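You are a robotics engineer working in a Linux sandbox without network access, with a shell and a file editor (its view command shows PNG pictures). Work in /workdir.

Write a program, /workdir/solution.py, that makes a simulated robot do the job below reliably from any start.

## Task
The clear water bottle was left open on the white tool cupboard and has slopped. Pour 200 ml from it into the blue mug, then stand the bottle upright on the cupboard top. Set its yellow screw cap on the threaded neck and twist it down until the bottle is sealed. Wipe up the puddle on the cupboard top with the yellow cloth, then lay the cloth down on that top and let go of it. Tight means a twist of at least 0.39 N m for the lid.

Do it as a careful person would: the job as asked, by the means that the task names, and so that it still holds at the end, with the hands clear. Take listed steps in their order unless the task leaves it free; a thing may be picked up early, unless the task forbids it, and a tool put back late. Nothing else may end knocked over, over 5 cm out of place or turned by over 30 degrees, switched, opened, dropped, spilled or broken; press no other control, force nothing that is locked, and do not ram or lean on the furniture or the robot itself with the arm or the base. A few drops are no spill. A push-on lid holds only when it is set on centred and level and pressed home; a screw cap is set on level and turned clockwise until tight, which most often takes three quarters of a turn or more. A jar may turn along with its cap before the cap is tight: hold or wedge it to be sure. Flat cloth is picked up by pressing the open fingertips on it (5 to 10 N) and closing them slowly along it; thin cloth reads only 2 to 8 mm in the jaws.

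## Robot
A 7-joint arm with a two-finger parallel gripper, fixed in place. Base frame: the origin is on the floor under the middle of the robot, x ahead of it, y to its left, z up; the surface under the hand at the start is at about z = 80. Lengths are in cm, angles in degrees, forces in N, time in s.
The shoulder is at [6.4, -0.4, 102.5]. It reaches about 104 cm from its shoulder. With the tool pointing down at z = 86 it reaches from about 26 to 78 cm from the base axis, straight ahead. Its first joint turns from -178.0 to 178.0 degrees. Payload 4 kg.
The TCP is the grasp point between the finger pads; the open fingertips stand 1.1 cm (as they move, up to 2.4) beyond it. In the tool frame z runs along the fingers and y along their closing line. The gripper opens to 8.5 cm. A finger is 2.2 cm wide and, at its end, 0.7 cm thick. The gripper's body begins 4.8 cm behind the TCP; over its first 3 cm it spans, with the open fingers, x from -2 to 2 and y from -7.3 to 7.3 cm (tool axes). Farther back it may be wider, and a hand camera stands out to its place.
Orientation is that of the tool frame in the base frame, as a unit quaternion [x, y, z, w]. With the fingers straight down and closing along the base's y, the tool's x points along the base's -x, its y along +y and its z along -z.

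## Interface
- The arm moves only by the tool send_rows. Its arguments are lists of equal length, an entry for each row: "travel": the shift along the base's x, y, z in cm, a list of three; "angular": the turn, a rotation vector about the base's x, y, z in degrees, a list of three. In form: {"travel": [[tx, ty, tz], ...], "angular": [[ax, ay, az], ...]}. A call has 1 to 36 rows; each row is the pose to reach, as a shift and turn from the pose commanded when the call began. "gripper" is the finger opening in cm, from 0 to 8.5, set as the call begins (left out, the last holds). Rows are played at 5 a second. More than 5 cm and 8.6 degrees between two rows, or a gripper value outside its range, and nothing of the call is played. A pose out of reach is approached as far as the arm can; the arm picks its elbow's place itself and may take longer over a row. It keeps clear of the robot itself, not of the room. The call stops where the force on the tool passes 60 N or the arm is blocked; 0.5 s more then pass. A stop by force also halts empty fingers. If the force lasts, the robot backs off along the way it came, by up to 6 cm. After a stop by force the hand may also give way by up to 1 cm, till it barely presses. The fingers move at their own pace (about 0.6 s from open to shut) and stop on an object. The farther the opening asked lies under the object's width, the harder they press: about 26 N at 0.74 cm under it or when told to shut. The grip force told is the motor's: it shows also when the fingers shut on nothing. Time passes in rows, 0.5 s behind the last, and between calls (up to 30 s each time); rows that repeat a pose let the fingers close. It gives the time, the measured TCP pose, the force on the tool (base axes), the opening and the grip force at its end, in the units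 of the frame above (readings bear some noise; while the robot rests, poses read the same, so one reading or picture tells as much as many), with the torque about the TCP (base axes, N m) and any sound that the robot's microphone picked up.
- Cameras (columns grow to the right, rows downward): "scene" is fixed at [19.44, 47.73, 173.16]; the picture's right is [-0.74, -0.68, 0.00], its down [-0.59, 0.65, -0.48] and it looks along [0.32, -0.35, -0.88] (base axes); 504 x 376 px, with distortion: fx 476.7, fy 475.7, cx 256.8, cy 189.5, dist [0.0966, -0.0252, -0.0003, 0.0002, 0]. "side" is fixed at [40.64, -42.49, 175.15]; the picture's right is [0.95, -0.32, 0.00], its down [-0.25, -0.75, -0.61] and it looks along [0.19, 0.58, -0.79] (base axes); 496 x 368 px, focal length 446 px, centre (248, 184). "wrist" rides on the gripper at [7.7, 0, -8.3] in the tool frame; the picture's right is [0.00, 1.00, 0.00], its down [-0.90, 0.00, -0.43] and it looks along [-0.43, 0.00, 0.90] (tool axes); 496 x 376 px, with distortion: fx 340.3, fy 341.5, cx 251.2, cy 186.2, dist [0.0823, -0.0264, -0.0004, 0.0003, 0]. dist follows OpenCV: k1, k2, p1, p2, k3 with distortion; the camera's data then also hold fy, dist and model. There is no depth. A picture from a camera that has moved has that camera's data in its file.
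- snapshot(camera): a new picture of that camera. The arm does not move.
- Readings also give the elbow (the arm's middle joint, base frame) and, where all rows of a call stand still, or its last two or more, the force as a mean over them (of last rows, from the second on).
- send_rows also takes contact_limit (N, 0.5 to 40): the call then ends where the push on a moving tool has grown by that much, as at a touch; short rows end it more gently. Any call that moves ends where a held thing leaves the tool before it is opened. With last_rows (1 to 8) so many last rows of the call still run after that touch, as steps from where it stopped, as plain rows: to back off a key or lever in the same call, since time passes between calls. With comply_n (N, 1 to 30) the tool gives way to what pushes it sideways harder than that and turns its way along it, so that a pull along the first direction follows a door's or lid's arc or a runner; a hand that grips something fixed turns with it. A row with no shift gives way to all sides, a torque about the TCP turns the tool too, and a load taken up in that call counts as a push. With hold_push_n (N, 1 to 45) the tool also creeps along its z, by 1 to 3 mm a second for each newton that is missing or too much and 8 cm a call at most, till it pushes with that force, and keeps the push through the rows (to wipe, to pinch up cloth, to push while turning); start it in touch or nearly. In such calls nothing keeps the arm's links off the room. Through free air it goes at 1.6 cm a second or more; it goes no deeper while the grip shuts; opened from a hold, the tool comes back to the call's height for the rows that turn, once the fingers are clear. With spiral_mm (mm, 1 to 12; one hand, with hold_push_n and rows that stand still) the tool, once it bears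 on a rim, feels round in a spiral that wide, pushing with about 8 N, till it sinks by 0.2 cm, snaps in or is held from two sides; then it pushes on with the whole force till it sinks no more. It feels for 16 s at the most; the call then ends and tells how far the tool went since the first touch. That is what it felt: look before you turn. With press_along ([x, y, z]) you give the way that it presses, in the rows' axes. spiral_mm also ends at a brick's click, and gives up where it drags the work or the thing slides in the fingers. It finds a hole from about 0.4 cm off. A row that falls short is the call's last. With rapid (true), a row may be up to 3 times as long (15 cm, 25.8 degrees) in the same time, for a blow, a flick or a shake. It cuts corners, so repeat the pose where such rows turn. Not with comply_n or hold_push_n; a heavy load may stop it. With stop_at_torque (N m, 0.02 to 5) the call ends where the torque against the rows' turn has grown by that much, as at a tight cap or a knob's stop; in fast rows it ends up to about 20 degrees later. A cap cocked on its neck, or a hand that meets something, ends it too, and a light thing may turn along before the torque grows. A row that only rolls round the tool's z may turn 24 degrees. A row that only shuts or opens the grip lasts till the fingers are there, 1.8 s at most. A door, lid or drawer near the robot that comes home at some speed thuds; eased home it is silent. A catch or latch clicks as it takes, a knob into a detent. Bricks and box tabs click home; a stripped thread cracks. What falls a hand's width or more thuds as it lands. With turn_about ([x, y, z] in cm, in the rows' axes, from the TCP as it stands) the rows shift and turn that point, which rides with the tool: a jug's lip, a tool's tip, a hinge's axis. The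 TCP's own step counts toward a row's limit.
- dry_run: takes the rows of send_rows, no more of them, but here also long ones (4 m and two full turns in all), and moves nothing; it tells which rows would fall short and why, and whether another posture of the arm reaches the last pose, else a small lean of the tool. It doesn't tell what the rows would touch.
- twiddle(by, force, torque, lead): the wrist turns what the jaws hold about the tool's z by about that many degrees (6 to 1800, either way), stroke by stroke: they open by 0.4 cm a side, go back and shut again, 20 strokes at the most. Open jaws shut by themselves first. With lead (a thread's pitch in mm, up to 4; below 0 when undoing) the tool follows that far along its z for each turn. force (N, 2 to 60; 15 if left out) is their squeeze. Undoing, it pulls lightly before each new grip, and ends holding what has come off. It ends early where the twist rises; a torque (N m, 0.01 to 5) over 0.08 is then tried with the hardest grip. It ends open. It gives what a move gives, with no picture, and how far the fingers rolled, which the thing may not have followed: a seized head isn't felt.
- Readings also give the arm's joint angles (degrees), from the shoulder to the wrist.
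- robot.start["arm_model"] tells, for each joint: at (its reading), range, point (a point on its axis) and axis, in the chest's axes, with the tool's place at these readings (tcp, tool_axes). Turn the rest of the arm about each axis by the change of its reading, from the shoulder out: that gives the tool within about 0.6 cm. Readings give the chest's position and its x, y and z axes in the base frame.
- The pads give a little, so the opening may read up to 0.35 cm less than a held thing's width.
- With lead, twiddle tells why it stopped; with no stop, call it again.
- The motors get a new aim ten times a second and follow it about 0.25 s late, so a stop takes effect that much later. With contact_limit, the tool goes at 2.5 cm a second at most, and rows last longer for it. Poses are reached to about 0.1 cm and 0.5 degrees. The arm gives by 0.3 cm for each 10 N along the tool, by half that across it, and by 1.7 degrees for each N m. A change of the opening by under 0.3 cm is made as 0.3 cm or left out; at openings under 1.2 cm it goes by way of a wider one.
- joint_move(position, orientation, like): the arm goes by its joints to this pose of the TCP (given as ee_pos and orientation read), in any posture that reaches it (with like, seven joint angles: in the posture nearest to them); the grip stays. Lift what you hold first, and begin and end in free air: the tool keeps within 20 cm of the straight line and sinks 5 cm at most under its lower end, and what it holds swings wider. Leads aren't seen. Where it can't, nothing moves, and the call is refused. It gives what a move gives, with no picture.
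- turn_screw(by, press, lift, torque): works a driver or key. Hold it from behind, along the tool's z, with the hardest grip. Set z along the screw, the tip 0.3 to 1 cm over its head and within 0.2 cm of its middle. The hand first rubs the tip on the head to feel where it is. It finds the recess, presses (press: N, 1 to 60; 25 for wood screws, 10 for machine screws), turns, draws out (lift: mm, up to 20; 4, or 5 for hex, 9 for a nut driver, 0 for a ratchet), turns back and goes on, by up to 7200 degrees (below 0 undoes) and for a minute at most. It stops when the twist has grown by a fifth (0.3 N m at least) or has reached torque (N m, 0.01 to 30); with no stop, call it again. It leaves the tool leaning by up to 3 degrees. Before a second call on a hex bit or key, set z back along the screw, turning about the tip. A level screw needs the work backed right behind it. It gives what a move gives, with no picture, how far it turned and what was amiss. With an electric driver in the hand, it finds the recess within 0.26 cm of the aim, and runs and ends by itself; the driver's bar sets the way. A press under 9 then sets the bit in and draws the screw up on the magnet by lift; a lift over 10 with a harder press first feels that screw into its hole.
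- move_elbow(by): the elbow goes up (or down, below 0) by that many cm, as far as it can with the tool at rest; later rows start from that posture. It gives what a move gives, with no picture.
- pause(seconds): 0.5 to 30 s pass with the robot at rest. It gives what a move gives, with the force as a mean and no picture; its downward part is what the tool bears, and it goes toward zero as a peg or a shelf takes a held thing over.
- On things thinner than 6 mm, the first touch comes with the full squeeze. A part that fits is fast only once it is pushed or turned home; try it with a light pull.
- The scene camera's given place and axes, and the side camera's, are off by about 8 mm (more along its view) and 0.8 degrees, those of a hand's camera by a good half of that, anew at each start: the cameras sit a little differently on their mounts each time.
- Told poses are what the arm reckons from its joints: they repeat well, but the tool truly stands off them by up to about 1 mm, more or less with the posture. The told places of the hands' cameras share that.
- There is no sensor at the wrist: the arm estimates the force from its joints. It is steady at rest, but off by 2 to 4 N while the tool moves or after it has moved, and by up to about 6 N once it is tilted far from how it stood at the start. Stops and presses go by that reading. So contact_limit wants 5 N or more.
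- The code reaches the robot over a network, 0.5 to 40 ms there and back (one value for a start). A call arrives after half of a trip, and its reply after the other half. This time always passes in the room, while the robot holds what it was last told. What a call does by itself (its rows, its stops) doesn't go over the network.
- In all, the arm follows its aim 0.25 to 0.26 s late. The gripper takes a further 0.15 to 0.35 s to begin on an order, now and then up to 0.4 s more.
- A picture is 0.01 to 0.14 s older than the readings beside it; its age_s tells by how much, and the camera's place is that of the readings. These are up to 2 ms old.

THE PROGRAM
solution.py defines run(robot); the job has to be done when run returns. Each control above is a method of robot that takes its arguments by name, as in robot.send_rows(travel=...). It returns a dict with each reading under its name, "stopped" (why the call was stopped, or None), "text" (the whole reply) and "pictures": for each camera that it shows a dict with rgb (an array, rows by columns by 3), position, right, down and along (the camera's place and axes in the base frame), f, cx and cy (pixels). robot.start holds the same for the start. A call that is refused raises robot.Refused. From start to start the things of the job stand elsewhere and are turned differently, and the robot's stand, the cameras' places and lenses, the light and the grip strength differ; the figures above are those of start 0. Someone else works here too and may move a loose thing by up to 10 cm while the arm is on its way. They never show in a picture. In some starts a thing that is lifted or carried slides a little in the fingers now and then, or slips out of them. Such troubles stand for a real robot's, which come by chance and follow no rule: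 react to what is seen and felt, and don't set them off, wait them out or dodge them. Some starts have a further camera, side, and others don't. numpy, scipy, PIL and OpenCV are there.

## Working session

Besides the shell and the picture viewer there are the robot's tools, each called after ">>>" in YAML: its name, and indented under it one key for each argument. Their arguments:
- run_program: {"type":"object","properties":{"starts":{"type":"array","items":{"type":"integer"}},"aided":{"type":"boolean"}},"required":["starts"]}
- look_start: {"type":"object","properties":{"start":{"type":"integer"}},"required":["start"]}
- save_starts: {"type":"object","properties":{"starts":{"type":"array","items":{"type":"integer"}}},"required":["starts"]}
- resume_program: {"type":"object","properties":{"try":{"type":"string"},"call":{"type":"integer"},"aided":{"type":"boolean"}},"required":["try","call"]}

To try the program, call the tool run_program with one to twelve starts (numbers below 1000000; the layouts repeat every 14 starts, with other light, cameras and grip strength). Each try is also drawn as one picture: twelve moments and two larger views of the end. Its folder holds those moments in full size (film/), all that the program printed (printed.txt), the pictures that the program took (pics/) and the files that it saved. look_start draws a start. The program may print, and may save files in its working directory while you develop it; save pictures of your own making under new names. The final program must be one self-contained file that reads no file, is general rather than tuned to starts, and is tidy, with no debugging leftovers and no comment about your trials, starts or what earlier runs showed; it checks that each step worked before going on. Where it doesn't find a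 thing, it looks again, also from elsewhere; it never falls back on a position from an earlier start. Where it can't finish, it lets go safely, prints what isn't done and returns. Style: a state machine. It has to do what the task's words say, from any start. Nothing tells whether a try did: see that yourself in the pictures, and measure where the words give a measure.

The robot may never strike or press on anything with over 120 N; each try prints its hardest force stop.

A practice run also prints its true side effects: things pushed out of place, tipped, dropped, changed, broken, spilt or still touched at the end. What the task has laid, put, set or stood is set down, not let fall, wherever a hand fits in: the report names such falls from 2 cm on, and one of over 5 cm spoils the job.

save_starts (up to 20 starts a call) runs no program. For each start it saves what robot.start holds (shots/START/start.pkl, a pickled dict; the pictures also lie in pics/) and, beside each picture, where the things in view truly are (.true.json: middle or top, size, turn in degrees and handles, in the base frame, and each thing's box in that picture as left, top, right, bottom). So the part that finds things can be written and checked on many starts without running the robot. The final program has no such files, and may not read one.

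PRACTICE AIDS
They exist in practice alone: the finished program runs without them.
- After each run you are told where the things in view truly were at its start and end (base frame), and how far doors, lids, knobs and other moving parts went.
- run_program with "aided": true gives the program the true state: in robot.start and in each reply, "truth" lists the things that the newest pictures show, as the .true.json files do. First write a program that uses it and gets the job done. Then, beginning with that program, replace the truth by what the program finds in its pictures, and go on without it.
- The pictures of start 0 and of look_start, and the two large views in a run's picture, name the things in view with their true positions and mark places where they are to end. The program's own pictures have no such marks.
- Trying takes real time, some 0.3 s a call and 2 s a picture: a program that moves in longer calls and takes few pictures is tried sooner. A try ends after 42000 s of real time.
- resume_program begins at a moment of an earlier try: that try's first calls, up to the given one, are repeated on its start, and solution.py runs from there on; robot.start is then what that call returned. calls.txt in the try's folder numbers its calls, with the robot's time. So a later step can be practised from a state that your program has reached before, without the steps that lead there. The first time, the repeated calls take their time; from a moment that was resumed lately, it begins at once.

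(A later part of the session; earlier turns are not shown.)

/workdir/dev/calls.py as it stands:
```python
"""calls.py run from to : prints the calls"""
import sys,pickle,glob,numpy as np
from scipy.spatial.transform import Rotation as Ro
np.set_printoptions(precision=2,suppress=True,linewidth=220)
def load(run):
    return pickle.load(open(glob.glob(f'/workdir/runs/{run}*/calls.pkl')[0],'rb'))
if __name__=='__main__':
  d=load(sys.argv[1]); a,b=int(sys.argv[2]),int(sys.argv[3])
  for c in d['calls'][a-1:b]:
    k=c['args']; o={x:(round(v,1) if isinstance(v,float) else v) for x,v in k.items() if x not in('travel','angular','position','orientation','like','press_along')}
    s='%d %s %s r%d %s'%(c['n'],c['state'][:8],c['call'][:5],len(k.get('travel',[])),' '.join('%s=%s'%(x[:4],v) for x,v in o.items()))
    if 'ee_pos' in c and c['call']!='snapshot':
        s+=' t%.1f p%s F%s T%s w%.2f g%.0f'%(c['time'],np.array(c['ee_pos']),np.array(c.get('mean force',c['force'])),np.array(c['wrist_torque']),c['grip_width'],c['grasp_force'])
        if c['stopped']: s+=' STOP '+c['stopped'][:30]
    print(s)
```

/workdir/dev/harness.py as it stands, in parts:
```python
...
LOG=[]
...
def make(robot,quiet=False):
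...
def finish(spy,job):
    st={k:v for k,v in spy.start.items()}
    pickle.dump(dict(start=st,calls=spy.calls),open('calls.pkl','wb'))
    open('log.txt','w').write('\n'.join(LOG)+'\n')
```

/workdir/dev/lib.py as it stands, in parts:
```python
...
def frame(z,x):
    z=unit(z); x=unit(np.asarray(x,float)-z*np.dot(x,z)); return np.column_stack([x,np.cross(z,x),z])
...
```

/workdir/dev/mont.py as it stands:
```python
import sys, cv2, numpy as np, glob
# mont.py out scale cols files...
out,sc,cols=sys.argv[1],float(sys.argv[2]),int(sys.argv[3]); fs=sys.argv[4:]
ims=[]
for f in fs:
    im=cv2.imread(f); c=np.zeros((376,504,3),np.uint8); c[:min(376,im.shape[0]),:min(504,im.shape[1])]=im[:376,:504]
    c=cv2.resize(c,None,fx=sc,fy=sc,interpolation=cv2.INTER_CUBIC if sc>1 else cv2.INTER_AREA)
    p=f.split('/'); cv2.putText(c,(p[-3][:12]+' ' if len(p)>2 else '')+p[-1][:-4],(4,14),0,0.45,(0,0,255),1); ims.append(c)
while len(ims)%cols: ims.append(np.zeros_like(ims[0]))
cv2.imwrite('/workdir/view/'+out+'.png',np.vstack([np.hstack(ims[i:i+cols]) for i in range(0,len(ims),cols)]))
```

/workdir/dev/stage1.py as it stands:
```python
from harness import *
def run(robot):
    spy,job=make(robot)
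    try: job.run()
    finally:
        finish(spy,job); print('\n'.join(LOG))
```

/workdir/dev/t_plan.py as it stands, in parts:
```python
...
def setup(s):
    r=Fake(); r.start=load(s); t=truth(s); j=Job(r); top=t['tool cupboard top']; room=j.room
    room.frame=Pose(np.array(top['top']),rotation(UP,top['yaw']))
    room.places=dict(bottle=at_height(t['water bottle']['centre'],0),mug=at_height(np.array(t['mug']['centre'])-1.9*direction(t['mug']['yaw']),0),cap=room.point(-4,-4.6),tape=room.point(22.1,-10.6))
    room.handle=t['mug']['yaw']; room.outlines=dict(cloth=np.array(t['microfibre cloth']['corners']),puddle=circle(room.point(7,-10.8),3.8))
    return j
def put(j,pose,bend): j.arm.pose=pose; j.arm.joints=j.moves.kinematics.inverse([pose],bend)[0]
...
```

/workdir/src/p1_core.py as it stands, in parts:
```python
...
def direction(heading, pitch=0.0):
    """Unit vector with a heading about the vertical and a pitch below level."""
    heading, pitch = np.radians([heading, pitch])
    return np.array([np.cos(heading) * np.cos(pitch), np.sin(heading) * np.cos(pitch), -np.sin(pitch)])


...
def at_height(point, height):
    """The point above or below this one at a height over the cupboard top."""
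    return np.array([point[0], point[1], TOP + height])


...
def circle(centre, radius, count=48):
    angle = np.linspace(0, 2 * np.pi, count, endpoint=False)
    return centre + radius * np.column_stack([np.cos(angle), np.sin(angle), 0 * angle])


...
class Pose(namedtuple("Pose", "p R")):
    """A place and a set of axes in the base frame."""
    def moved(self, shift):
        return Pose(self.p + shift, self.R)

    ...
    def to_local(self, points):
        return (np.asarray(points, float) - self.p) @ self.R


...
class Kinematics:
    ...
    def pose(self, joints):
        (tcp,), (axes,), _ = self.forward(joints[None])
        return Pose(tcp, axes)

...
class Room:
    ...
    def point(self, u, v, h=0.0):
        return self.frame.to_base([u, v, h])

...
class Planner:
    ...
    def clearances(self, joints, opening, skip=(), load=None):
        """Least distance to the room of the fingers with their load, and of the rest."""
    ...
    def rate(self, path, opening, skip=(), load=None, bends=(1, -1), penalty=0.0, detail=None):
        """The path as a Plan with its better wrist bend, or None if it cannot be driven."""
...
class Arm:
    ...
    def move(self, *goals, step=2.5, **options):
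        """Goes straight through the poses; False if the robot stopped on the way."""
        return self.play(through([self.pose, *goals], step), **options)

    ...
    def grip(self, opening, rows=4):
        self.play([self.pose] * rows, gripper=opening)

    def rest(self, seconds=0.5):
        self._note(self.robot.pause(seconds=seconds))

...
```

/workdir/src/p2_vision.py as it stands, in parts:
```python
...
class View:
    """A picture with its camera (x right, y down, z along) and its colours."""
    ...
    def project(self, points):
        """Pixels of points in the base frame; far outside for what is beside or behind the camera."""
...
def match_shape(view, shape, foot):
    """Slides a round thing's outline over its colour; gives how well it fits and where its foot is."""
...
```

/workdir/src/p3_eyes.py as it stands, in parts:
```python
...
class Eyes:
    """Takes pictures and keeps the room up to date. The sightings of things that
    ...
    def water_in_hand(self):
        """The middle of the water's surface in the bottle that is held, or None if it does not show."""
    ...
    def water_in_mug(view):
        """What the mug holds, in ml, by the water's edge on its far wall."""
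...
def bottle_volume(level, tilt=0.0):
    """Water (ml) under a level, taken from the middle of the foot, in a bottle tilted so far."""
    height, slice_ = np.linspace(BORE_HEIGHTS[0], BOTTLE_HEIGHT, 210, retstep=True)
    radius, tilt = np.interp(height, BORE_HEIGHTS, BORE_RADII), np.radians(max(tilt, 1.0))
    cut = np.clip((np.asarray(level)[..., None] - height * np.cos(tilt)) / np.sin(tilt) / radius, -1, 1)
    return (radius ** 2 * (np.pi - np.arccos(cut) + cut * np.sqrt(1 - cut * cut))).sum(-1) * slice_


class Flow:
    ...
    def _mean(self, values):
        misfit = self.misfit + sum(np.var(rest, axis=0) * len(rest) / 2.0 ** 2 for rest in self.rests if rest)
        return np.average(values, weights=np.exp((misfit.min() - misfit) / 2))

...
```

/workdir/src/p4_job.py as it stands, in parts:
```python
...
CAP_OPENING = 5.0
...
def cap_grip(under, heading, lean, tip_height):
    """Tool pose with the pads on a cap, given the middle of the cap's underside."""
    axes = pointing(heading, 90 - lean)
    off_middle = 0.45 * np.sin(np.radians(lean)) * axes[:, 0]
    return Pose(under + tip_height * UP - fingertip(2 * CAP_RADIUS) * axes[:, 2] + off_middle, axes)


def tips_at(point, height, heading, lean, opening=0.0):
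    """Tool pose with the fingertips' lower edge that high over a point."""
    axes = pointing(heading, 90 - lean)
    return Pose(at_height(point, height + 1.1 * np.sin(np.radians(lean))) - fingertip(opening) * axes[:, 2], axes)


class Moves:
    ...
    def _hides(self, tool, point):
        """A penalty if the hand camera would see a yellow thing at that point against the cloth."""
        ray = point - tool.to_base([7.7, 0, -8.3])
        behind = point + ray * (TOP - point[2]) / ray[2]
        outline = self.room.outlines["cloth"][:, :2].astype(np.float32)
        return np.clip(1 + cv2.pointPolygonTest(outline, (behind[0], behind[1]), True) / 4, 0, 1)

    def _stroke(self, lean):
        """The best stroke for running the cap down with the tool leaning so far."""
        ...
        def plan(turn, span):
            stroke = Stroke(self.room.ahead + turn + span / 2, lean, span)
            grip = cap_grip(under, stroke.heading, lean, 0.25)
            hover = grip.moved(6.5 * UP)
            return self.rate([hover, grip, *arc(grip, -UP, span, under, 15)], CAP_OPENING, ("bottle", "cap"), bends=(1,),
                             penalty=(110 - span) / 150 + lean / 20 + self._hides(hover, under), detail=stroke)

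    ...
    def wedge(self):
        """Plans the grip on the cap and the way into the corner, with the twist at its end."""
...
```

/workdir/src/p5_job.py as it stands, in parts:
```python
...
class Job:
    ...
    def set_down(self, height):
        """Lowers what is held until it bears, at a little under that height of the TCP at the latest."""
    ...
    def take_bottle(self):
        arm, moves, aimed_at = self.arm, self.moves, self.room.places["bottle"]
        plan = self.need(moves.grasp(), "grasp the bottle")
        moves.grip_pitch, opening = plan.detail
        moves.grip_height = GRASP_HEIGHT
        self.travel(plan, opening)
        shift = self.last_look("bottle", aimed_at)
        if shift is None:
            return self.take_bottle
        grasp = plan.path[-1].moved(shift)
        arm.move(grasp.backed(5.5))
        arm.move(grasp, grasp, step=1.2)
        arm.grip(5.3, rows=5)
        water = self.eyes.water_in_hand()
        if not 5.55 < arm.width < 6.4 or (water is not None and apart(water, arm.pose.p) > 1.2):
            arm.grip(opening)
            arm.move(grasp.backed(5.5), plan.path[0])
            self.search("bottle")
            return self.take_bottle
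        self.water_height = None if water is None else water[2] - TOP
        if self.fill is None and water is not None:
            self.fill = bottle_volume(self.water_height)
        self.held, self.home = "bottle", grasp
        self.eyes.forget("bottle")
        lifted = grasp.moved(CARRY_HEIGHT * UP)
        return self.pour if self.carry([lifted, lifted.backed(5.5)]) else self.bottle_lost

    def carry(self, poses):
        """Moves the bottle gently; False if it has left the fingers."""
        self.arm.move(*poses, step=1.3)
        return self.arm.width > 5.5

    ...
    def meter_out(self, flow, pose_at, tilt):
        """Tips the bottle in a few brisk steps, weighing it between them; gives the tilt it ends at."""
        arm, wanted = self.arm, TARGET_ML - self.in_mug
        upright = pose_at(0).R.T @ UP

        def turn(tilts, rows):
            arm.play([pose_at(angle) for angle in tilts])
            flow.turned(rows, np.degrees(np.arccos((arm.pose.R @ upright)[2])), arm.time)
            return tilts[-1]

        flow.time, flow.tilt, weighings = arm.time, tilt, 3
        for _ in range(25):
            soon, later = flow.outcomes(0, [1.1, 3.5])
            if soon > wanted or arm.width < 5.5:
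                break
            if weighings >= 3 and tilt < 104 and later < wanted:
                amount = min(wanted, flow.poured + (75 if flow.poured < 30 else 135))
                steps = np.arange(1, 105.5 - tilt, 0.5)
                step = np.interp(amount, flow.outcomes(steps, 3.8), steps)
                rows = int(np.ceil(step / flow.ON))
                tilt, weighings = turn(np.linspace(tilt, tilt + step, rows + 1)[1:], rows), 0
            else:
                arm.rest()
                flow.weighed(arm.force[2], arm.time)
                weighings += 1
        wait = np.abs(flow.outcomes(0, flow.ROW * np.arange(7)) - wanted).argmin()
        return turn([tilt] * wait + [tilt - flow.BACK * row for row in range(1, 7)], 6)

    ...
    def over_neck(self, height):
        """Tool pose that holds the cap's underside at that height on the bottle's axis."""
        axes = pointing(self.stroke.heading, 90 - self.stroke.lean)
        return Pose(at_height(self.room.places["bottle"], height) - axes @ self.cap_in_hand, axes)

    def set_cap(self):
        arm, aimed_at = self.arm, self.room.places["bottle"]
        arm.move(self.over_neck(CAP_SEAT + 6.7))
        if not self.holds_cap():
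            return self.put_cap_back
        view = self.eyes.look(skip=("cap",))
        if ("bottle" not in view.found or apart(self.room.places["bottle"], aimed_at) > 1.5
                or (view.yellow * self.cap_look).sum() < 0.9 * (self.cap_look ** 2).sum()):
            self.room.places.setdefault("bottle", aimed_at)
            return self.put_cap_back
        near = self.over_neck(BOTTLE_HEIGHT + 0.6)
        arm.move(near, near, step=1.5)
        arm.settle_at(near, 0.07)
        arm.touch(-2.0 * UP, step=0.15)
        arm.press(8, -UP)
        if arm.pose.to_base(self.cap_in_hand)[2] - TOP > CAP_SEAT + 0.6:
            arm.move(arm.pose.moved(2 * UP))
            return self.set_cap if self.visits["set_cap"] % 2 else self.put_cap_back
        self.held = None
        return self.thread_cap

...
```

View /workdir/view/a.png

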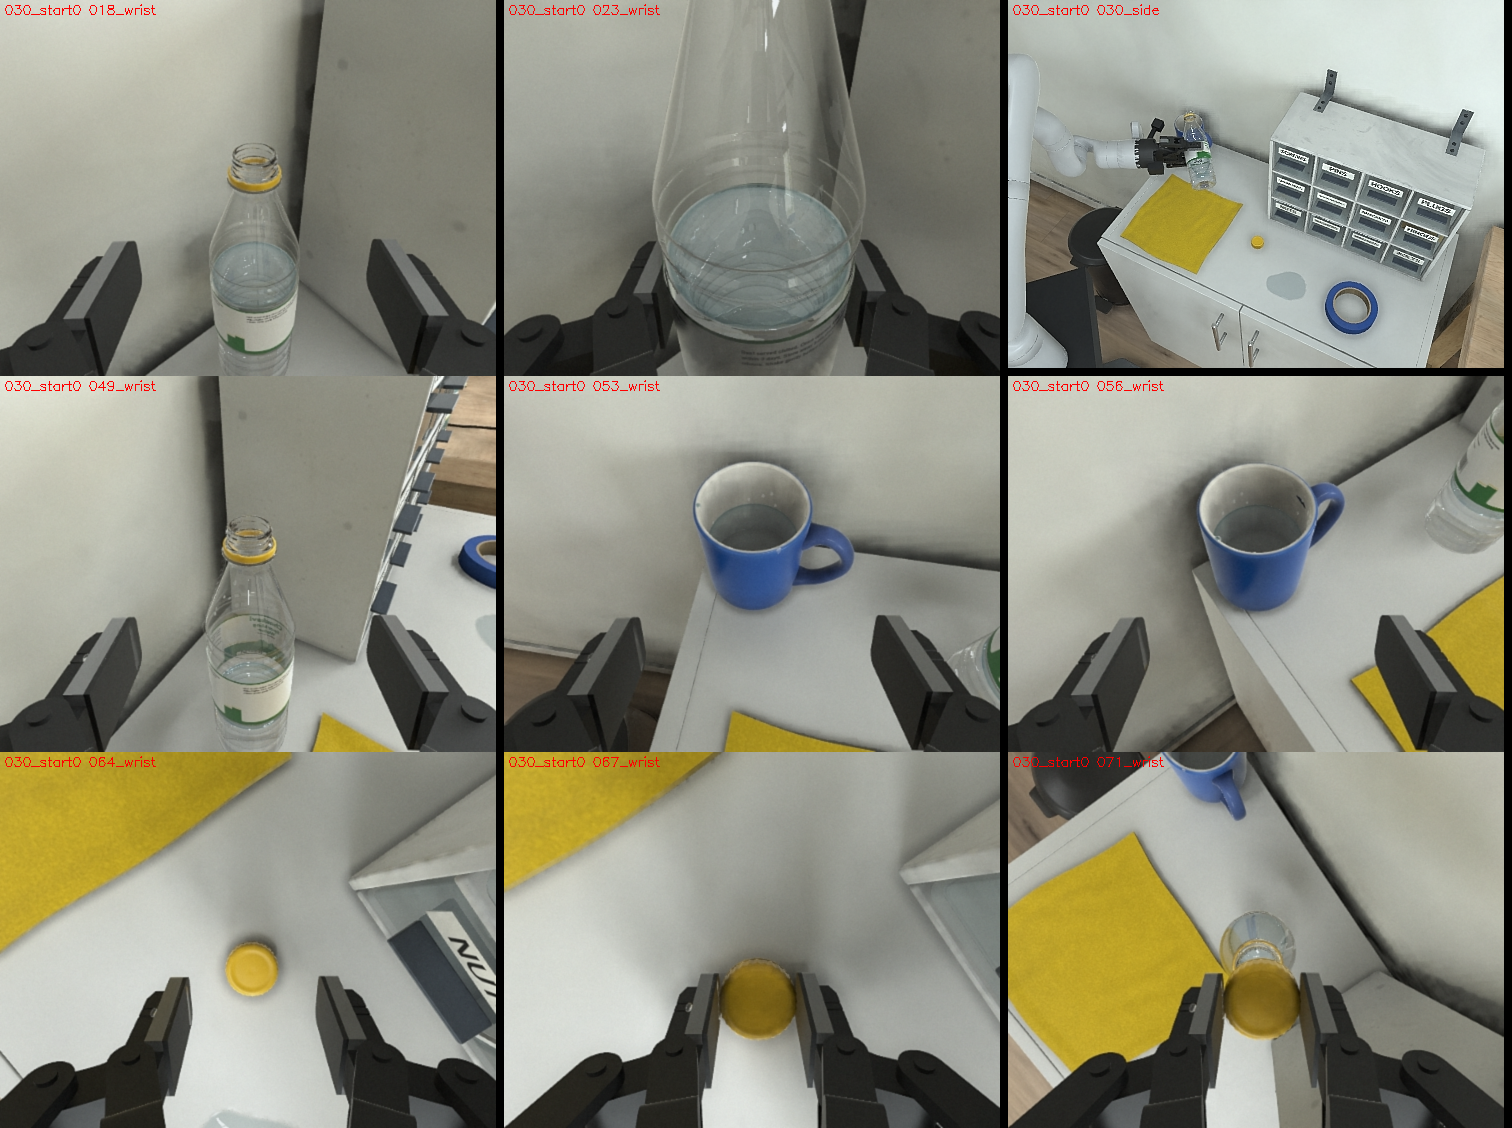

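```bash
cd /workdir; cat > dev/exp_pour.py <<'E'
from harness import *
def run(robot):
    spy,job=make(robot); arm=job.arm; W=[]; L=[]
    def weigh():
        p=arm.pose
        arm.move(p.moved(0.35*UP),p.moved(0.35*UP)); arm.rest(1.0); arm.rest(0.5); f0=arm.force[2]
        arm.grip(7.0,rows=3); arm.rest(0.5); W.append((arm.force[2]-f0)/0.00981)
        arm.move(p,p); arm.grip(5.3,rows=5)
        w=job.eyes.water_in_hand(); L.append(np.nan if w is None else w[2]-TOP)
    carry=job.carry; set_down=job.set_down
    def carry2(poses):
        if not W: weigh()
        return carry(poses)
    def set_down2(h):
        set_down(h); arm.move(arm.pose.moved(0.1*UP)); weigh()
    job.carry=carry2; job.set_down=set_down2
    mo=job.meter_out; F=[]
    def mo2(flow,*a):
        F.append(flow); return mo(flow,*a)
    job.meter_out=mo2
    wm=job.eyes.water_in_mug; M=[]
    def wm2(v): M.append(wm(v)); return max(M[-1],190)
    job.eyes.water_in_mug=wm2
    job.take_cap=None
    try: job.run()
    finally:
        finish(spy,job); print('\n'.join(l for l in LOG if '!' in l))
        print('weights',np.array(W),'levels',np.array(L),'vols',np.array([bottle_volume(l) for l in L]),'fill',job.fill)
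        print('poured true %.1f flow %.1f first %.1f skew %.2f mug %s'%(W[0]-W[-1],F[0].poured,F[0]._mean(F[0].first),F[0]._mean(F[0].skews),np.array(M)))
E
cat > solution.py <<'E'
import sys
sys.path.insert(0,'/workdir/dev')
from exp_pour import run
E
```

```text
(no output)
```

>>> run_program:
  starts: [0,1,2]
  aided: true

```text
start 0: the program ran to its end; ended at 108 s after 61 calls; force stops 0; side effects: none; picture: runs/031_start0/film.png
truly, at the start (base frame, cm): water bottle middle [65.1, 31.9, 90.6], turned 70.0 degrees; mug middle [52.3, 46.0, 84.7], turned -53.0 degrees; tool cupboard top top [64.8, 11.0, 80.0], turned -45.0 degrees; microfibre cloth middle [42.5, 23.0, 80.3], its own corners [[58.9, 22.7, 80.5], [43.4, 38.9, 80.3], [27.0, 23.4, 80.4], [42.4, 7.2, 80.3]], 100% lying open
truly, at the end (base frame, cm): water bottle middle [59.4, 29.5, 90.6], turned 51.0 degrees; mug middle [52.3, 46.0, 84.7], turned -53.0 degrees; tool cupboard top top [64.8, 11.0, 80.0], turned -45.0 degrees; microfibre cloth middle [42.5, 23.0, 80.3], its own corners [[58.9, 22.7, 80.5], [43.4, 38.9, 80.3], [27.0, 23.4, 80.4], [42.4, 7.2, 80.3]], 100% lying open; lid middle [58.7, 10.6, 80.6], turned 135.0 degrees; middle left parts cabinet drawer middle [72.5, 18.2, 93.7], slid to 0.0 (shut 0.0, open 12.5); top left parts cabinet drawer middle [72.5, 18.2, 103.4], slid to 0.0 (shut 0.0, open 12.5); bottom left parts cabinet drawer middle [72.5, 18.2, 84.0], slid to 0.0 (shut 0.0, open 12.5)
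truly, parts that move: top left parts cabinet drawer slides from 0 (shut) to 125 (open) mm: 0 at the start, 0 to 0 on the way, 0 at the end; middle left parts cabinet drawer slides from 0 (shut) to 125 (open) mm: 0 at the start, 0 to 0 on the way, 0 at the end; top second parts cabinet drawer slides from 0 (shut) to 125 (open) mm: 0 at the start, 0 to 0 on the way, 0 at the end; middle second parts cabinet drawer slides from 0 (shut) to 125 (open) mm: 0 at the start, 0 to 0 on the way, 0 at the end; top third parts cabinet drawer slides from 0 (shut) to 125 (open) mm: 0 at the start, 0 to 0 on the way, 0 at the end; bottom left parts cabinet drawer slides from 0 (shut) to 125 (open) mm: 0 at the start, 0 to 0 on the way, 0 at the end; middle third parts cabinet drawer slides from 0 (shut) to 125 (open) mm: 0 at the start, 0 to 0 on the way, 0 at the end; bottom second parts cabinet drawer slides from 0 (shut) to 125 (open) mm: 0 at the start, 0 to 0 on the way, 0 at the end
Not done: seal the bottle, wipe up the puddle, lay the cloth down.

weights [238.53 106.01] levels [11.47   nan] vols [304.15    nan] fill 304.7098440261616
poured true 132.5 flow 199.6 first 309.9 skew 0.45 mug [210.53 212.78]

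start 1: the program ran to its end; ended at 114 s after 65 calls; force stops 0; side effects: none; picture: runs/031_start1/film.png
truly, at the start (base frame, cm): water bottle middle [65.7, 32.0, 90.6], turned -65.0 degrees; mug middle [52.6, 42.4, 84.7], turned 0.0 degrees; tool cupboard top top [64.8, 11.0, 80.0], turned -45.0 degrees; microfibre cloth middle [42.5, 23.0, 80.3], its own corners [[58.9, 22.7, 80.5], [43.4, 38.9, 80.3], [27.0, 23.4, 80.4], [42.4, 7.2, 80.3]], 100% lying open; top left parts cabinet drawer middle [72.5, 18.2, 103.4], slid to 0.0 (shut 0.0, open 12.5); middle left parts cabinet drawer middle [72.5, 18.2, 93.7], slid to 0.0 (shut 0.0, open 12.5); lid middle [58.7, 10.6, 80.6], turned 135.0 degrees; top second parts cabinet drawer middle [79.4, 11.3, 103.4], slid to 0.0 (shut 0.0, open 12.5); bottom left parts cabinet drawer middle [72.5, 18.2, 84.0], slid to 0.0 (shut 0.0, open 12.5)
truly, at the end (base frame, cm): water bottle middle [59.5, 29.2, 90.6], turned -76.0 degrees; mug middle [52.6, 42.4, 84.7], turned 0.0 degrees; tool cupboard top top [64.8, 11.0, 80.0], turned -45.0 degrees; microfibre cloth middle [42.5, 23.0, 80.3], its own corners [[58.9, 22.7, 80.5], [43.4, 38.9, 80.3], [27.0, 23.4, 80.4], [42.4, 7.2, 80.3]], 100% lying open; lid middle [58.7, 10.6, 80.6], turned 135.0 degrees; middle left parts cabinet drawer middle [72.5, 18.2, 93.7], slid to 0.0 (shut 0.0, open 12.5); top left parts cabinet drawer middle [72.5, 18.2, 103.4], slid to 0.0 (shut 0.0, open 12.5); bottom left parts cabinet drawer middle [72.5, 18.2, 84.0], slid to 0.0 (shut 0.0, open 12.5)
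truly, parts that move: top left parts cabinet drawer slides from 0 (shut) to 125 (open) mm: 0 at the start, 0 to 0 on the way, 0 at the end; middle left parts cabinet drawer slides from 0 (shut) to 125 (open) mm: 0 at the start, 0 to 0 on the way, 0 at the end; top second parts cabinet drawer slides from 0 (shut) to 125 (open) mm: 0 at the start, 0 to 0 on the way, 0 at the end; bottom left parts cabinet drawer slides from 0 (shut) to 125 (open) mm: 0 at the start, 0 to 0 on the way, 0 at the end; middle second parts cabinet drawer slides from 0 (shut) to 125 (open) mm: 0 at the start, 0 to 0 on the way, 0 at the end; top third parts cabinet drawer slides from 0 (shut) to 125 (open) mm: 0 at the start, 0 to 0 on the way, 0 at the end; middle third parts cabinet drawer slides from 0 (shut) to 125 (open) mm: 0 at the start, 0 to 0 on the way, 0 at the end; bottom second parts cabinet drawer slides from 0 (shut) to 125 (open) mm: 0 at the start, 0 to 0 on the way, 0 at the end
Not done: seal the bottle, wipe up the puddle, lay the cloth down.

weights [309.89 228.34] levels [nan nan] vols [nan nan] fill None
poured true 81.5 flow 203.2 first 387.3 skew 0.35 mug [213.18 211.81]

start 2: the program ran to its end; ended at 103 s after 58 calls; force stops 0; side effects: none; picture: runs/031_start2/film.png
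truly, at the start (base frame, cm): water bottle middle [88.0, 18.0, 90.6], turned 70.0 degrees; mug middle [73.5, 34.3, 84.7], turned -71.0 degrees; tool cupboard top top [86.0, 4.0, 80.0], turned -45.0 degrees; microfibre cloth middle [63.7, 15.9, 80.3], its own corners [[80.1, 15.7, 80.5], [64.6, 31.9, 80.3], [48.2, 16.3, 80.4], [63.6, 0.1, 80.3]], 100% lying open
truly, at the end (base frame, cm): water bottle middle [81.5, 21.3, 90.6], turned 90.0 degrees; mug middle [73.5, 34.3, 84.7], turned -71.0 degrees; tool cupboard top top [86.0, 4.0, 80.0], turned -45.0 degrees; microfibre cloth middle [63.7, 15.9, 80.3], its own corners [[80.1, 15.7, 80.5], [64.6, 31.9, 80.3], [48.2, 16.3, 80.4], [63.6, 0.1, 80.3]], 100% lying open; lid middle [79.9, 3.5, 80.6], turned 135.0 degrees; middle left parts cabinet drawer middle [93.7, 11.1, 93.7], slid to 0.0 (shut 0.0, open 12.5); top left parts cabinet drawer middle [93.7, 11.1, 103.4], slid to 0.0 (shut 0.0, open 12.5); bottom left parts cabinet drawer middle [93.7, 11.1, 84.0], slid to 0.0 (shut 0.0, open 12.5)
truly, parts that move: top left parts cabinet drawer slides from 0 (shut) to 125 (open) mm: 0 at the start, 0 to 0 on the way, 0 at the end; middle left parts cabinet drawer slides from 0 (shut) to 125 (open) mm: 0 at the start, 0 to 0 on the way, 0 at the end; top second parts cabinet drawer slides from 0 (shut) to 125 (open) mm: 0 at the start, 0 to 0 on the way, 0 at the end; middle second parts cabinet drawer slides from 0 (shut) to 125 (open) mm: 0 at the start, 0 to 0 on the way, 0 at the end; bottom left parts cabinet drawer slides from 0 (shut) to 125 (open) mm: 0 at the start, 0 to 0 on the way, 0 at the end; top third parts cabinet drawer slides from 0 (shut) to 125 (open) mm: 0 at the start, 0 to 0 on the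 way, 0 at the end; bottom second parts cabinet drawer slides from 0 (shut) to 125 (open) mm: 0 at the start, 0 to 0 on the way, 0 at the end; middle third parts cabinet drawer slides from 0 (shut) to 125 (open) mm: 0 at the start, 0 to 0 on the way, 0 at the end
Not done: seal the bottle, wipe up the puddle, lay the cloth down.

weights [156.98 108.05] levels [nan nan] vols [nan nan] fill None
poured true 48.9 flow 200.5 first 359.6 skew 0.11 mug [198.12 198.73]
```

```bash
cd /workdir; python3 dev/calls.py 031_start0 17 27; python3 dev/calls.py 031_start0 40 55; python3 dev/calls.py 031_start2 16 26; ls runs/031_start1/pics runs/031_start2/pics | grep wrist.png | tr '\n' ' '
```

```text
17 take_bot send_ r5 grip=5.3 t37.5 p[65.09 31.97 89.56] F[-0.65  0.63 -0.14] T[ 0.05 -0.29 -0.03] w5.81 g14
18 take_bot snaps r0 came=wrist
19 take_bot send_ r2  t38.6 p[65.07 31.96 89.71] F[-1.3  1.8 -4.6] T[ 0.11 -0.17 -0.16] w5.81 g15
20 take_bot pause r0 seco=1.0 t40.2 p[65.09 31.98 89.79] F[-1.35  1.85 -4.64] T[ 0.1  -0.2  -0.15] w5.81 g15
21 take_bot pause r0 seco=0.5 t41.2 p[65.09 31.98 89.79] F[-1.34  1.83 -4.66] T[ 0.1  -0.19 -0.13] w5.81 g14
22 take_bot send_ r3 grip=7.0 t42.8 p[65.12 31.99 89.85] F[-0.14  0.52 -2.47] T[ 0.19 -0.29  0.2 ] w7.08 g0
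23 take_bot pause r0 seco=0.5 t43.8 p[65.11 31.99 89.86] F[-0.27 -0.02 -2.32] T[ 0.19 -0.31  0.19] w7.08 g0
24 take_bot send_ r2  t44.7 p[65.11 31.99 89.54] F[ 2.3  0.7 -0.4] T[0.13 0.01 0.18] w7.08 g0
25 take_bot send_ r5 grip=5.3 t46.7 p[65.09 31.99 89.58] F[ 2.29  1.09 -1.  ] T[ 0.09 -0.23  0.04] w5.81 g14
26 take_bot snaps r0 came=wrist
27 take_bot send_ r7  t48.9 p[59.56 31.46 91.33] F[ 1.1  0.3 -5. ] T[ 0.24 -0.08  0.24] w5.81 g14
40 pour pause r0 seco=0.5 t65.6 p[50.46 34.84 92.62] F[-1.57  1.26 -2.05] T[ 0.19  0.07 -0.01] w5.81 g14
41 pour send_ r9  t67.9 p[50.53 34.9  90.77] F[-0.4  1.  -2.5] T[0.23 0.07 0.18] w5.81 g14
42 pour send_ r18  t72.1 p[50.4  34.81 91.25] F[ 0.6 -0.3 -2.6] T[ 0.12 -0.15  0.2 ] w5.81 g14
43 stand_bo send_ r8  t74.4 p[59.24 29.53 91.29] F[-0.8  1.4 -1.9] T[0.02 0.14 0.05] w5.81 g14
44 stand_bo send_ r9 cont=6.0 t77.1 p[59.23 29.56 89.57] F[ 1.4  0.  -0.1] T[0.04 0.12 0.32] w5.81 g14 STOP stopped in row 9: the force on
45 stand_bo send_ r1  t77.9 p[59.21 29.56 89.59] F[ 1.3  0.  -1.7] T[0.07 0.17 0.34] w5.81 g13
46 stand_bo send_ r2  t78.8 p[59.21 29.56 90.02] F[ 0.4  1.2 -3. ] T[-0.03 -0.07  0.11] w5.81 g13
47 stand_bo pause r0 seco=1.0 t80.4 p[59.21 29.55 89.99] F[ 0.41  1.21 -2.98] T[-0.04 -0.08  0.08] w5.81 g14
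48 stand_bo pause r0 seco=0.5 t81.4 p[59.21 29.55 89.99] F[ 0.4   1.19 -2.98] T[-0.03 -0.06  0.11] w5.81 g14
49 stand_bo send_ r3 grip=7.0 t82.9 p[59.21 29.56 90.  ] F[ 0.62  1.08 -2.21] T[-0.04 -0.12  0.12] w7.08 g0
50 stand_bo pause r0 seco=0.5 t84.0 p[59.21 29.56 89.99] F[ 0.71  1.01 -1.94] T[-0.03 -0.12  0.11] w7.08 g0
51 stand_bo send_ r2  t84.9 p[59.2  29.55 89.63] F[ 0.4  0.7 -0.6] T[0.03 0.05 0.22] w7.08 g0
52 stand_bo send_ r5 grip=5.3 t86.8 p[59.17 29.58 89.66] F[ 0.    1.   -0.38] T[0.   0.02 0.21] w5.81 g13
53 stand_bo snaps r0 came=wrist
54 stand_bo send_ r4 grip=8.5 t88.9 p[59.17 29.58 89.66] F[ 0.08  0.9  -0.71] T[-0.01  0.02  0.22] w8.52 g0
55 stand_bo send_ r14  t92.2 p[ 50.48  31.81 101.49] F[ 1.  -0.5 -1.8] T[ 0.07 -0.18  0.1 ] w8.52 g0
16 take_bot pause r0 seco=1.0 t32.8 p[88.02 17.93 89.77] F[0.17 1.01 0.06] T[ 0.33  0.35 -0.55] w5.59 g14
17 take_bot pause r0 seco=0.5 t33.8 p[88.02 17.93 89.77] F[0.17 0.99 0.06] T[ 0.33  0.33 -0.56] w5.59 g14
18 take_bot send_ r3 grip=7.0 t35.3 p[87.95 17.93 89.86] F[0.76 1.4  1.85] T[ 0.3   0.15 -0.62] w7.07 g0
19 take_bot pause r0 seco=0.5 t36.3 p[87.95 17.93 89.82] F[1.35 1.45 1.6 ] T[ 0.32  0.17 -0.63] w7.07 g0
20 take_bot send_ r2  t37.2 p[87.97 17.96 89.54] F[0.5 1.9 3.6] T[ 0.4   0.23 -0.45] w7.07 g0
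21 take_bot send_ r5 grip=5.3 t39.1 p[88.02 17.99 89.6 ] F[-0.28  1.21  3.56] T[ 0.37  0.14 -0.33] w5.59 g15
22 take_bot snaps r0 came=wrist
23 take_bot send_ r7  t41.3 p[83.43 21.09 91.34] F[-0.8  0.9 -0.6] T[ 0.33 -0.1  -0.51] w5.59 g14
24 pour send_ r13  t44.5 p[67.76 24.48 91.28] F[ 1.3  1.6 -0.4] T[ 0.08  0.36 -0.62] w5.59 g14
25 pour snaps r0 came=wrist
26 pour send_ r24  t50.0 p[67.53 24.07 91.2 ] F[-0.5  0.7 -1. ] T[ 0.27  0.13 -0.42] w5.59 g14
000_wrist.png 003_wrist.png 005_wrist.png 008_wrist.png 011_wrist.png 017_wrist.png 022_wrist.png 032_wrist.png 035_wrist.png 066_wrist.png 070_wrist.png 077_wrist.png 081_wrist.png 000_wrist.png 003_wrist.png 005_wrist.png 008_wrist.png 013_wrist.png 018_wrist.png 027_wrist.png 031_wrist.png 061_wrist.png 065_wrist.png 069_wrist.png 073_wrist.png 
```

```bash
cd /workdir; R=runs/031_start; python3 dev/mont.py a 1 3 ${R}1/pics/022_wrist.png ${R}1/pics/035_wrist.png ${R}1/pics/066_wrist.png ${R}2/pics/018_wrist.png ${R}2/pics/031_wrist.png ${R}2/pics/061_wrist.png ${R}1/pics/077_wrist.png ${R}2/pics/069_wrist.png ${R}2/pics/073_wrist.png
```

```text
(no output)
```

View /workdir/view/a.png

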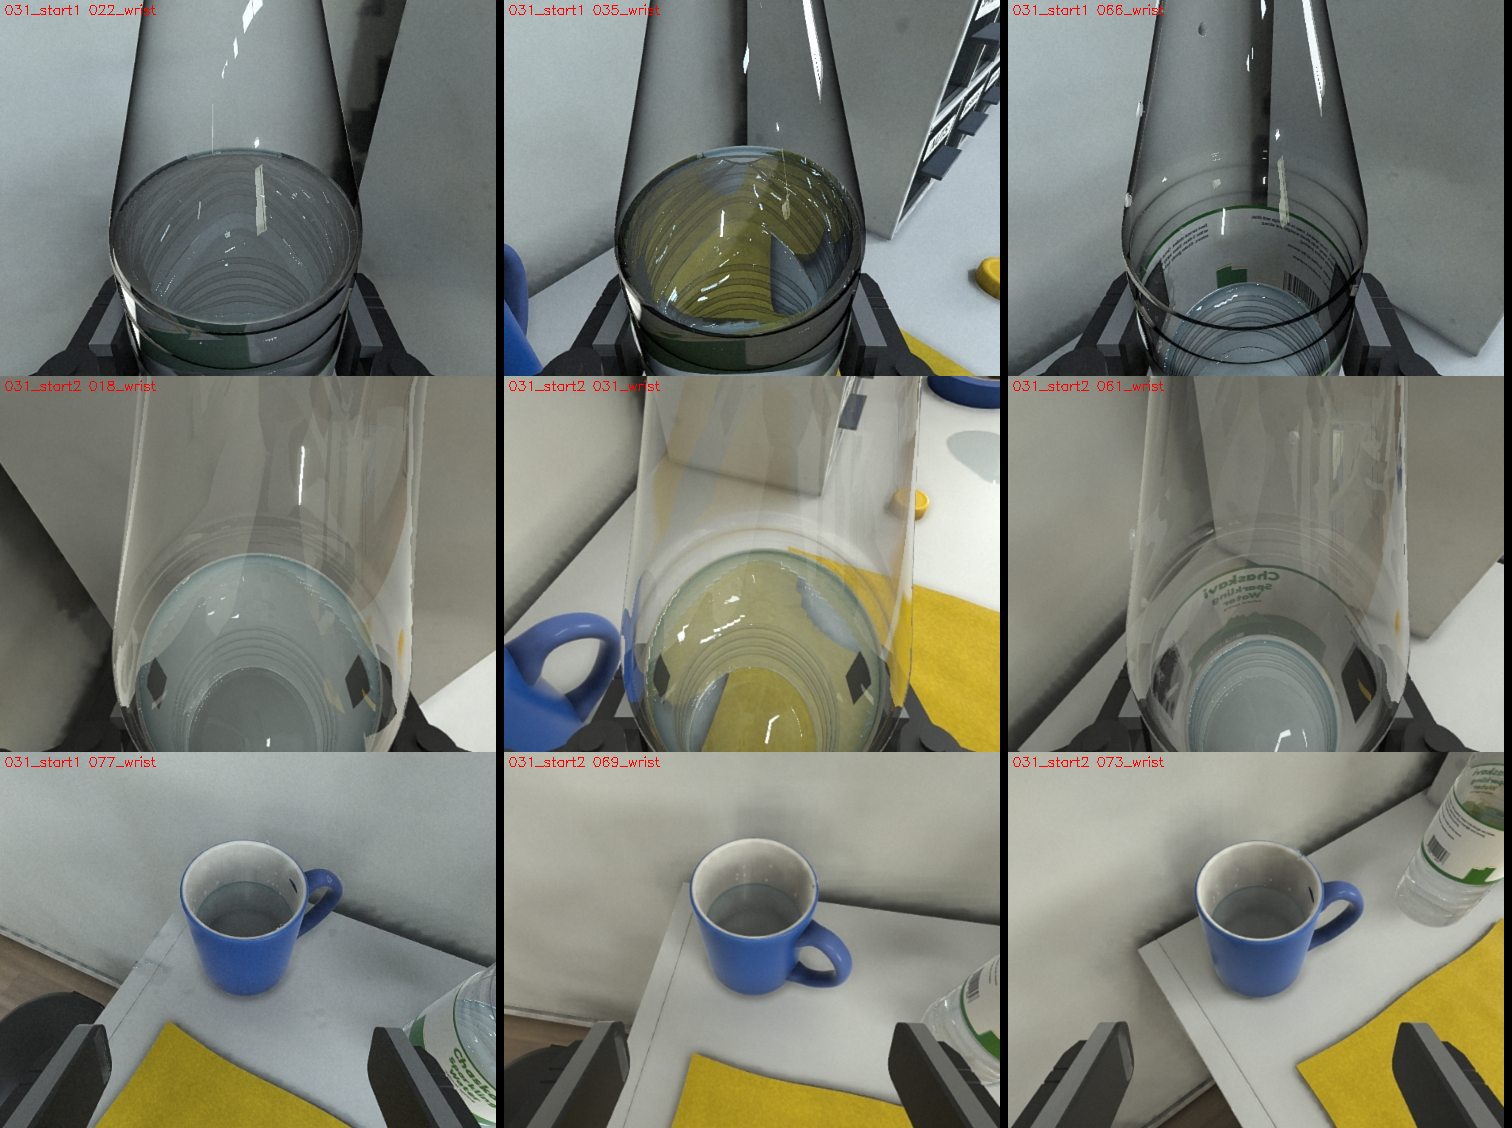

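```bash
cd /workdir; cat > dev/t_mug.py <<'E'
import sys; sys.path[:0]=['/workdir/dev','/workdir/src']
from p5_job import *; from calls import load
d=load(sys.argv[1]); ims=[]
for c in d['calls']:
    if c['call']=='snapshot' and c['state']=='check_mug':
        v=View(c['pic']); t=c['truth']['mug']; foot=at_height(np.array(t['centre'])-1.9*direction(t['yaw']),0)
        fit,foot=match_shape(v,SHAPES['mug'],foot); print(t['size'] if 'size' in t else t,fit,foot)
        px=v.project(at_height(foot,8)); x0,y0=(px-[80,70]).astype(int); S=5
        im=cv2.resize(c['pic']['rgb'][y0:y0+150,x0:x0+160],None,fx=S,fy=S,interpolation=cv2.INTER_CUBIC).copy()
        v.found['mug']=foot; ml=Eyes.water_in_mug(v); lev=ml/np.pi/MUG_BORE**2+MUG_FLOOR; print(ml,lev)
        for r,h,col in ((3.85,9.5,(255,0,0)),(3.45,9.5,(0,255,0)),(3.45,lev,(255,255,0))):
            for q in v.project(circle(at_height(foot,h),r,36)): cv2.circle(im,tuple(((q-[x0,y0]+0.5)*S).astype(int)),1,col,-1)
        ims.append(im)
cv2.imwrite('/workdir/view/a.png',np.hstack(ims)[...,::-1])
E
python3 dev/t_mug.py 031_start2
```

```text
[11.6, 7.8, 9.5] 0.66987187 [72.88 35.41 80.  ]
206.45283791972764 6.021191290951404
[11.6, 7.8, 9.5] 0.58331555 [72.52 35.7  80.  ]
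204.4501519492812 5.967633236482622
```

View /workdir/view/a.png

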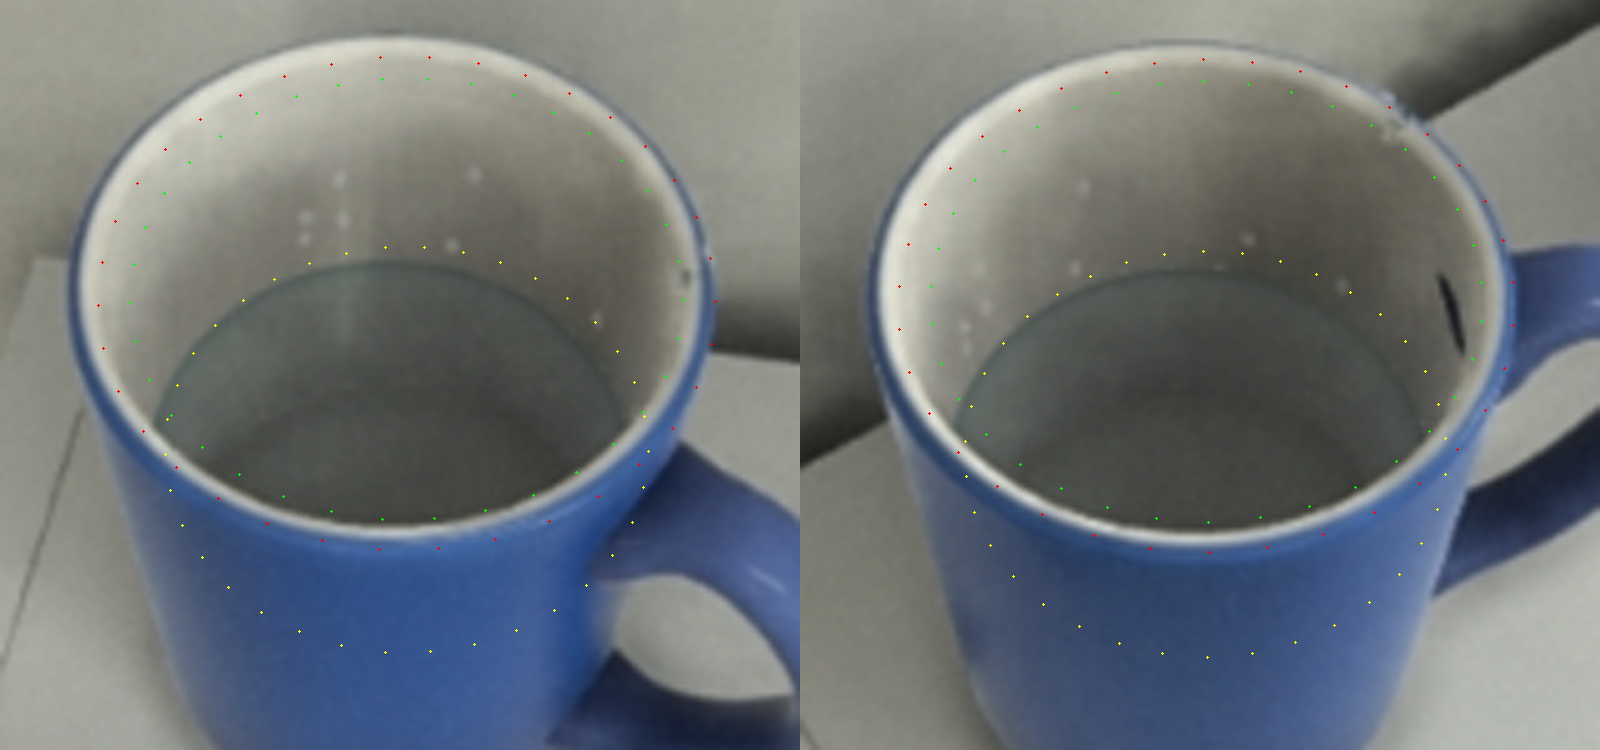

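```bash
cd /workdir; python3 - <<'E'
import re
p='src/p4_job.py'; s=open(p).read()
s=s.replace('''def tips_at(''','''def sighting(neck, axes):
    """Tool pose from which the hand camera sees the bottle's neck past the cap in the fingers."""
    return Pose(neck - axes @ [2.2, 0, 8.8], axes)


def tips_at(''')
s=s.replace('''            hover = grip.moved(6.5 * UP)
            return self.rate([hover, grip, *arc(grip, -UP, span, under, 15)], CAP_OPENING, ("bottle", "cap"), bends=(1,),
                             penalty=(110 - span) / 150 + lean / 20 + self._hides(hover, under), detail=stroke)''','''            hover = sighting(under - 0.8 * UP, grip.R)
            path = [hover, grip.moved(3 * UP), grip, *arc(grip, -UP, span, under, 15)]
            return self.rate(path, CAP_OPENING, ("bottle", "cap"), bends=(1,), detail=stroke,
                             penalty=(110 - span) / 150 + lean / 20 + self._hides(hover, under))''')
open(p,'w').write(s)
p='src/p5_job.py'; s=open(p).read()
s=s.replace('''        arm.move(self.over_neck(CAP_SEAT + 6.7))
''','''        arm.move(sighting(at_height(aimed_at, CAP_SEAT - 0.6), self.over_neck(0).R))
''')
s=s.replace('''        arm.move(near, near, step=1.5)
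''','''        arm.move(near.moved(1.5 * UP), near, near, step=1.5)
''')
s=s.replace('5.55 < arm.width','5.45 < arm.width').replace('width > 5.5','width > 5.45').replace('width < 5.5','width < 5.45')
open(p,'w').write(s)
E
cat > solution.py <<'E'
import sys
sys.path.insert(0,'/workdir/dev')
from stage1 import run
E
python3 dev/t_plan.py 0 1 2 3 4 5 6 7 8 9 10 11 12 13
```

```text
0 grasp 0.1 h-40 p10 o8.5 r2 | pour 0.3 h-50 s1 v1 | stand 0.2 [-17.   9.] h-60 r1 r1 | cap 1.1 pick45 h5 l20 sp110 r4 | wedge FAIL the arm finds no free way 2s
1 grasp 0.3 h-32 p10 o8.5 r1 | pour 0.2 h-50 s1 v1 | stand 0.4 [-17.   9.] h-45 r4 r2 | cap 1.1 pick45 h5 l20 sp110 r4 | wedge FAIL the arm finds no free way 2s
2 grasp 0.8 h-80 p26 o8.5 r1 | pour 0.8 h-70 s1 v1 | stand 2.1 [-16.   8.] h-60 r2 r2 | cap 2.0 pick-62 h-2 l30 sp55 r2 | wedge 2.9 sk-8 sl10 l30 t0 c5 r1 | cloth 0.0 wipe 1.1 l30 2s
3 grasp 0.2 h-48 p10 o8.5 r2 | pour 0.3 h-50 s1 v1 | stand 0.2 [-17.   9.] h-45 r1 r1 | cap 1.1 pick45 h5 l20 sp110 r4 | wedge FAIL the arm finds no free way 2s
4 grasp 0.3 h16 p10 o8.5 r4 | pour 0.3 h20 s1 v1 | stand 0.3 [-21.   9.] h30 r2 r2 | cap 1.2 pick-85 h-5 l20 sp110 r2 | wedge FAIL the arm finds no free way 2s
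5 grasp 0.2 h16 p10 o8.5 r2 | pour 0.3 h0 s1 v1 | stand 0.1 [-17.   9.] h15 r2 r2 | cap 1.1 pick45 h5 l20 sp110 r4 | wedge FAIL the arm finds no free way 2s
6 grasp 0.8 h0 p18 o8.5 r4 | pour 0.6 h10 s1 v1 | stand 0.8 [-16.   8.] h15 r2 r4 | cap 1.2 pick-85 h-5 l20 sp110 r2 | wedge FAIL the arm finds no free way 2s
7 grasp 0.4 h-32 p10 o8.5 r2 | pour 0.3 h-50 s1 v1 | stand 1.2 [-13.   9.] h-45 r2 r2 | cap 1.3 pick-80 h-20 l20 sp80 r4 | wedge FAIL the arm finds no free way 2s
8 grasp 0.7 h-64 p18 o8.5 r2 | pour 0.1 h-20 s1 v1 | stand 0.5 [-17.   9.] h-15 r1 r1 | cap 1.4 pick-80 h0 l20 sp80 r2 | wedge 2.1 sk-8 sl13 l20 t0 c3 r1 | cloth 0.0 wipe 0.8 l20 2s
9 grasp 0.8 h-32 p26 o8.5 r1 | pour 0.3 h-60 s1 v1 | stand 0.9 [-17.   9.] h15 r1 r2 | cap 1.1 pick45 h5 l20 sp110 r2 | wedge FAIL the arm finds no free way 2s
10 grasp 0.2 h-56 p10 o8.5 r2 | pour 0.3 h-60 s1 v1 | stand 0.4 [-17.   9.] h-60 r1 r1 | cap 1.2 pick-85 h-5 l20 sp110 r2 | wedge FAIL the arm finds no free way 2s
11 grasp 0.6 h16 p10 o8.5 r2 | pour 0.6 h10 s1 v1 | stand 0.3 [-21.   9.] h30 r2 r2 | cap 1.2 pick-85 h-5 l20 sp110 r2 | wedge FAIL the arm finds no free way 2s
12 grasp 0.1 h-32 p10 o8.5 r1 | pour 0.1 h0 s1 v1 | stand 0.3 [-17.   9.] h15 r1 r2 | cap 1.1 pick45 h25 l20 sp110 r4 | wedge FAIL the arm finds no free way 2s
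13 grasp 0.2 h8 p10 o8.5 r2 | pour 0.2 h0 s1 v1 | stand 0.2 [-17.   9.] h15 r2 r2 | cap 1.1 pick45 h5 l20 sp110 r4 | wedge FAIL the arm finds no free way 2s
```

>>> resume_program:
  try: "030_start0"
  call: 0
  aided: true

```text
refused: call: 1 to 184 in that try
```

```bash
cd /workdir; cat > /tmp/t.py <<'E'
import sys; sys.path[:0]=['/workdir/dev','/workdir/src']
from t_plan import *
np.set_printoptions(precision=1)
j=setup(0); m=j.moves; room=j.room; room.places['bottle']=room.point(-17,9); room.places.pop('cap')
put(j,cap_grip(at_height(room.places['bottle'],25),room.ahead+5-110,20,0),1)
p=m.wedge(); print(p.cost,j.arm.joints,p.joints)
pl=m.planner
for q in np.linspace(j.arm.joints,p.joints,11): print(q,np.array(pl.clearances(q[None],4.6)),room.frame.to_local(m.kinematics.pose(q).p))
for lean in (0,10,20):
    s=m._stroke(lean); print(lean,s and (s.cost,s.detail,s.joints))
E
python3 /tmp/t.py
```

```text
0.7062502210746859 [ 39.5  46.4   0.   34.7  20.1 101.5 -95.9] [ 30.1  34.3   0.   53.8   2.1  82.1 -12.2]
[ 39.5  46.4   0.   34.7  20.1 101.5 -95.9] [ 3.2 -0.7] [-17.8   9.2  27.2]
[ 38.5  45.2   0.   36.7  18.3  99.6 -87.5] [ 3.1 -1. ] [-17.6   9.2  27.1]
[ 37.6  44.    0.   38.6  16.5  97.6 -79.1] [ 3.  -1.3] [-17.5   9.2  27.1]
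[ 36.6  42.8   0.   40.5  14.7  95.7 -70.8] [ 3.  -1.5] [-17.4   9.1  27.1]
[ 35.7  41.6   0.   42.4  12.9  93.7 -62.4] [ 3.  -1.5] [-17.4   9.1  27.1]
[ 34.8  40.4   0.   44.3  11.1  91.8 -54. ] [ 3.  -1.3] [-17.3   9.1  27.2]
[ 33.8  39.2   0.   46.2   9.3  89.9 -45.7] [ 3.1 -0.9] [-17.3   9.   27.2]
[ 32.9  38.    0.   48.1   7.5  87.9 -37.3] [ 3.3 -0.3] [-17.3   9.   27.3]
[ 32.   36.8   0.   50.    5.7  86.  -28.9] [3.4 0.4] [-17.3   8.9  27.4]
[ 31.   35.5   0.   51.9   3.9  84.  -20.6] [3.6 1.1] [-17.3   8.8  27.6]
[ 30.1  34.3   0.   53.8   2.1  82.1 -12.2] [3.8 2. ] [-17.3   8.8  27.8]
0 None
10 (np.float64(0.970492825373009), Stroke(heading=np.float64(80.0), lean=10, span=110), array([21.6, 34.9,  0. , 52.2, -8.5, 87.6, 58.3]))
20 (np.float64(1.0115296248814918), Stroke(heading=np.float64(50.0), lean=20, span=110), array([ 22. ,  21.5,   0. ,  78. , -10.4,  63. ,  31.3]))
```

```bash
cd /workdir; ls runs/030_start0/film | head -20; python3 dev/mont.py a 1 3 shots/0/pics/000_scene.png shots/1/pics/000_scene.png shots/3/pics/000_scene.png shots/4/pics/000_scene.png shots/5/pics/000_scene.png shots/9/pics/000_scene.png
```

```text
00_0s.png
01_18s.png
02_48s.png
03_59s.png
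04_88s.png
05_107s.png
06_138s.png
07_163s.png
08_207s.png
09_246s.png
10_308s.png
11_363s.png
```

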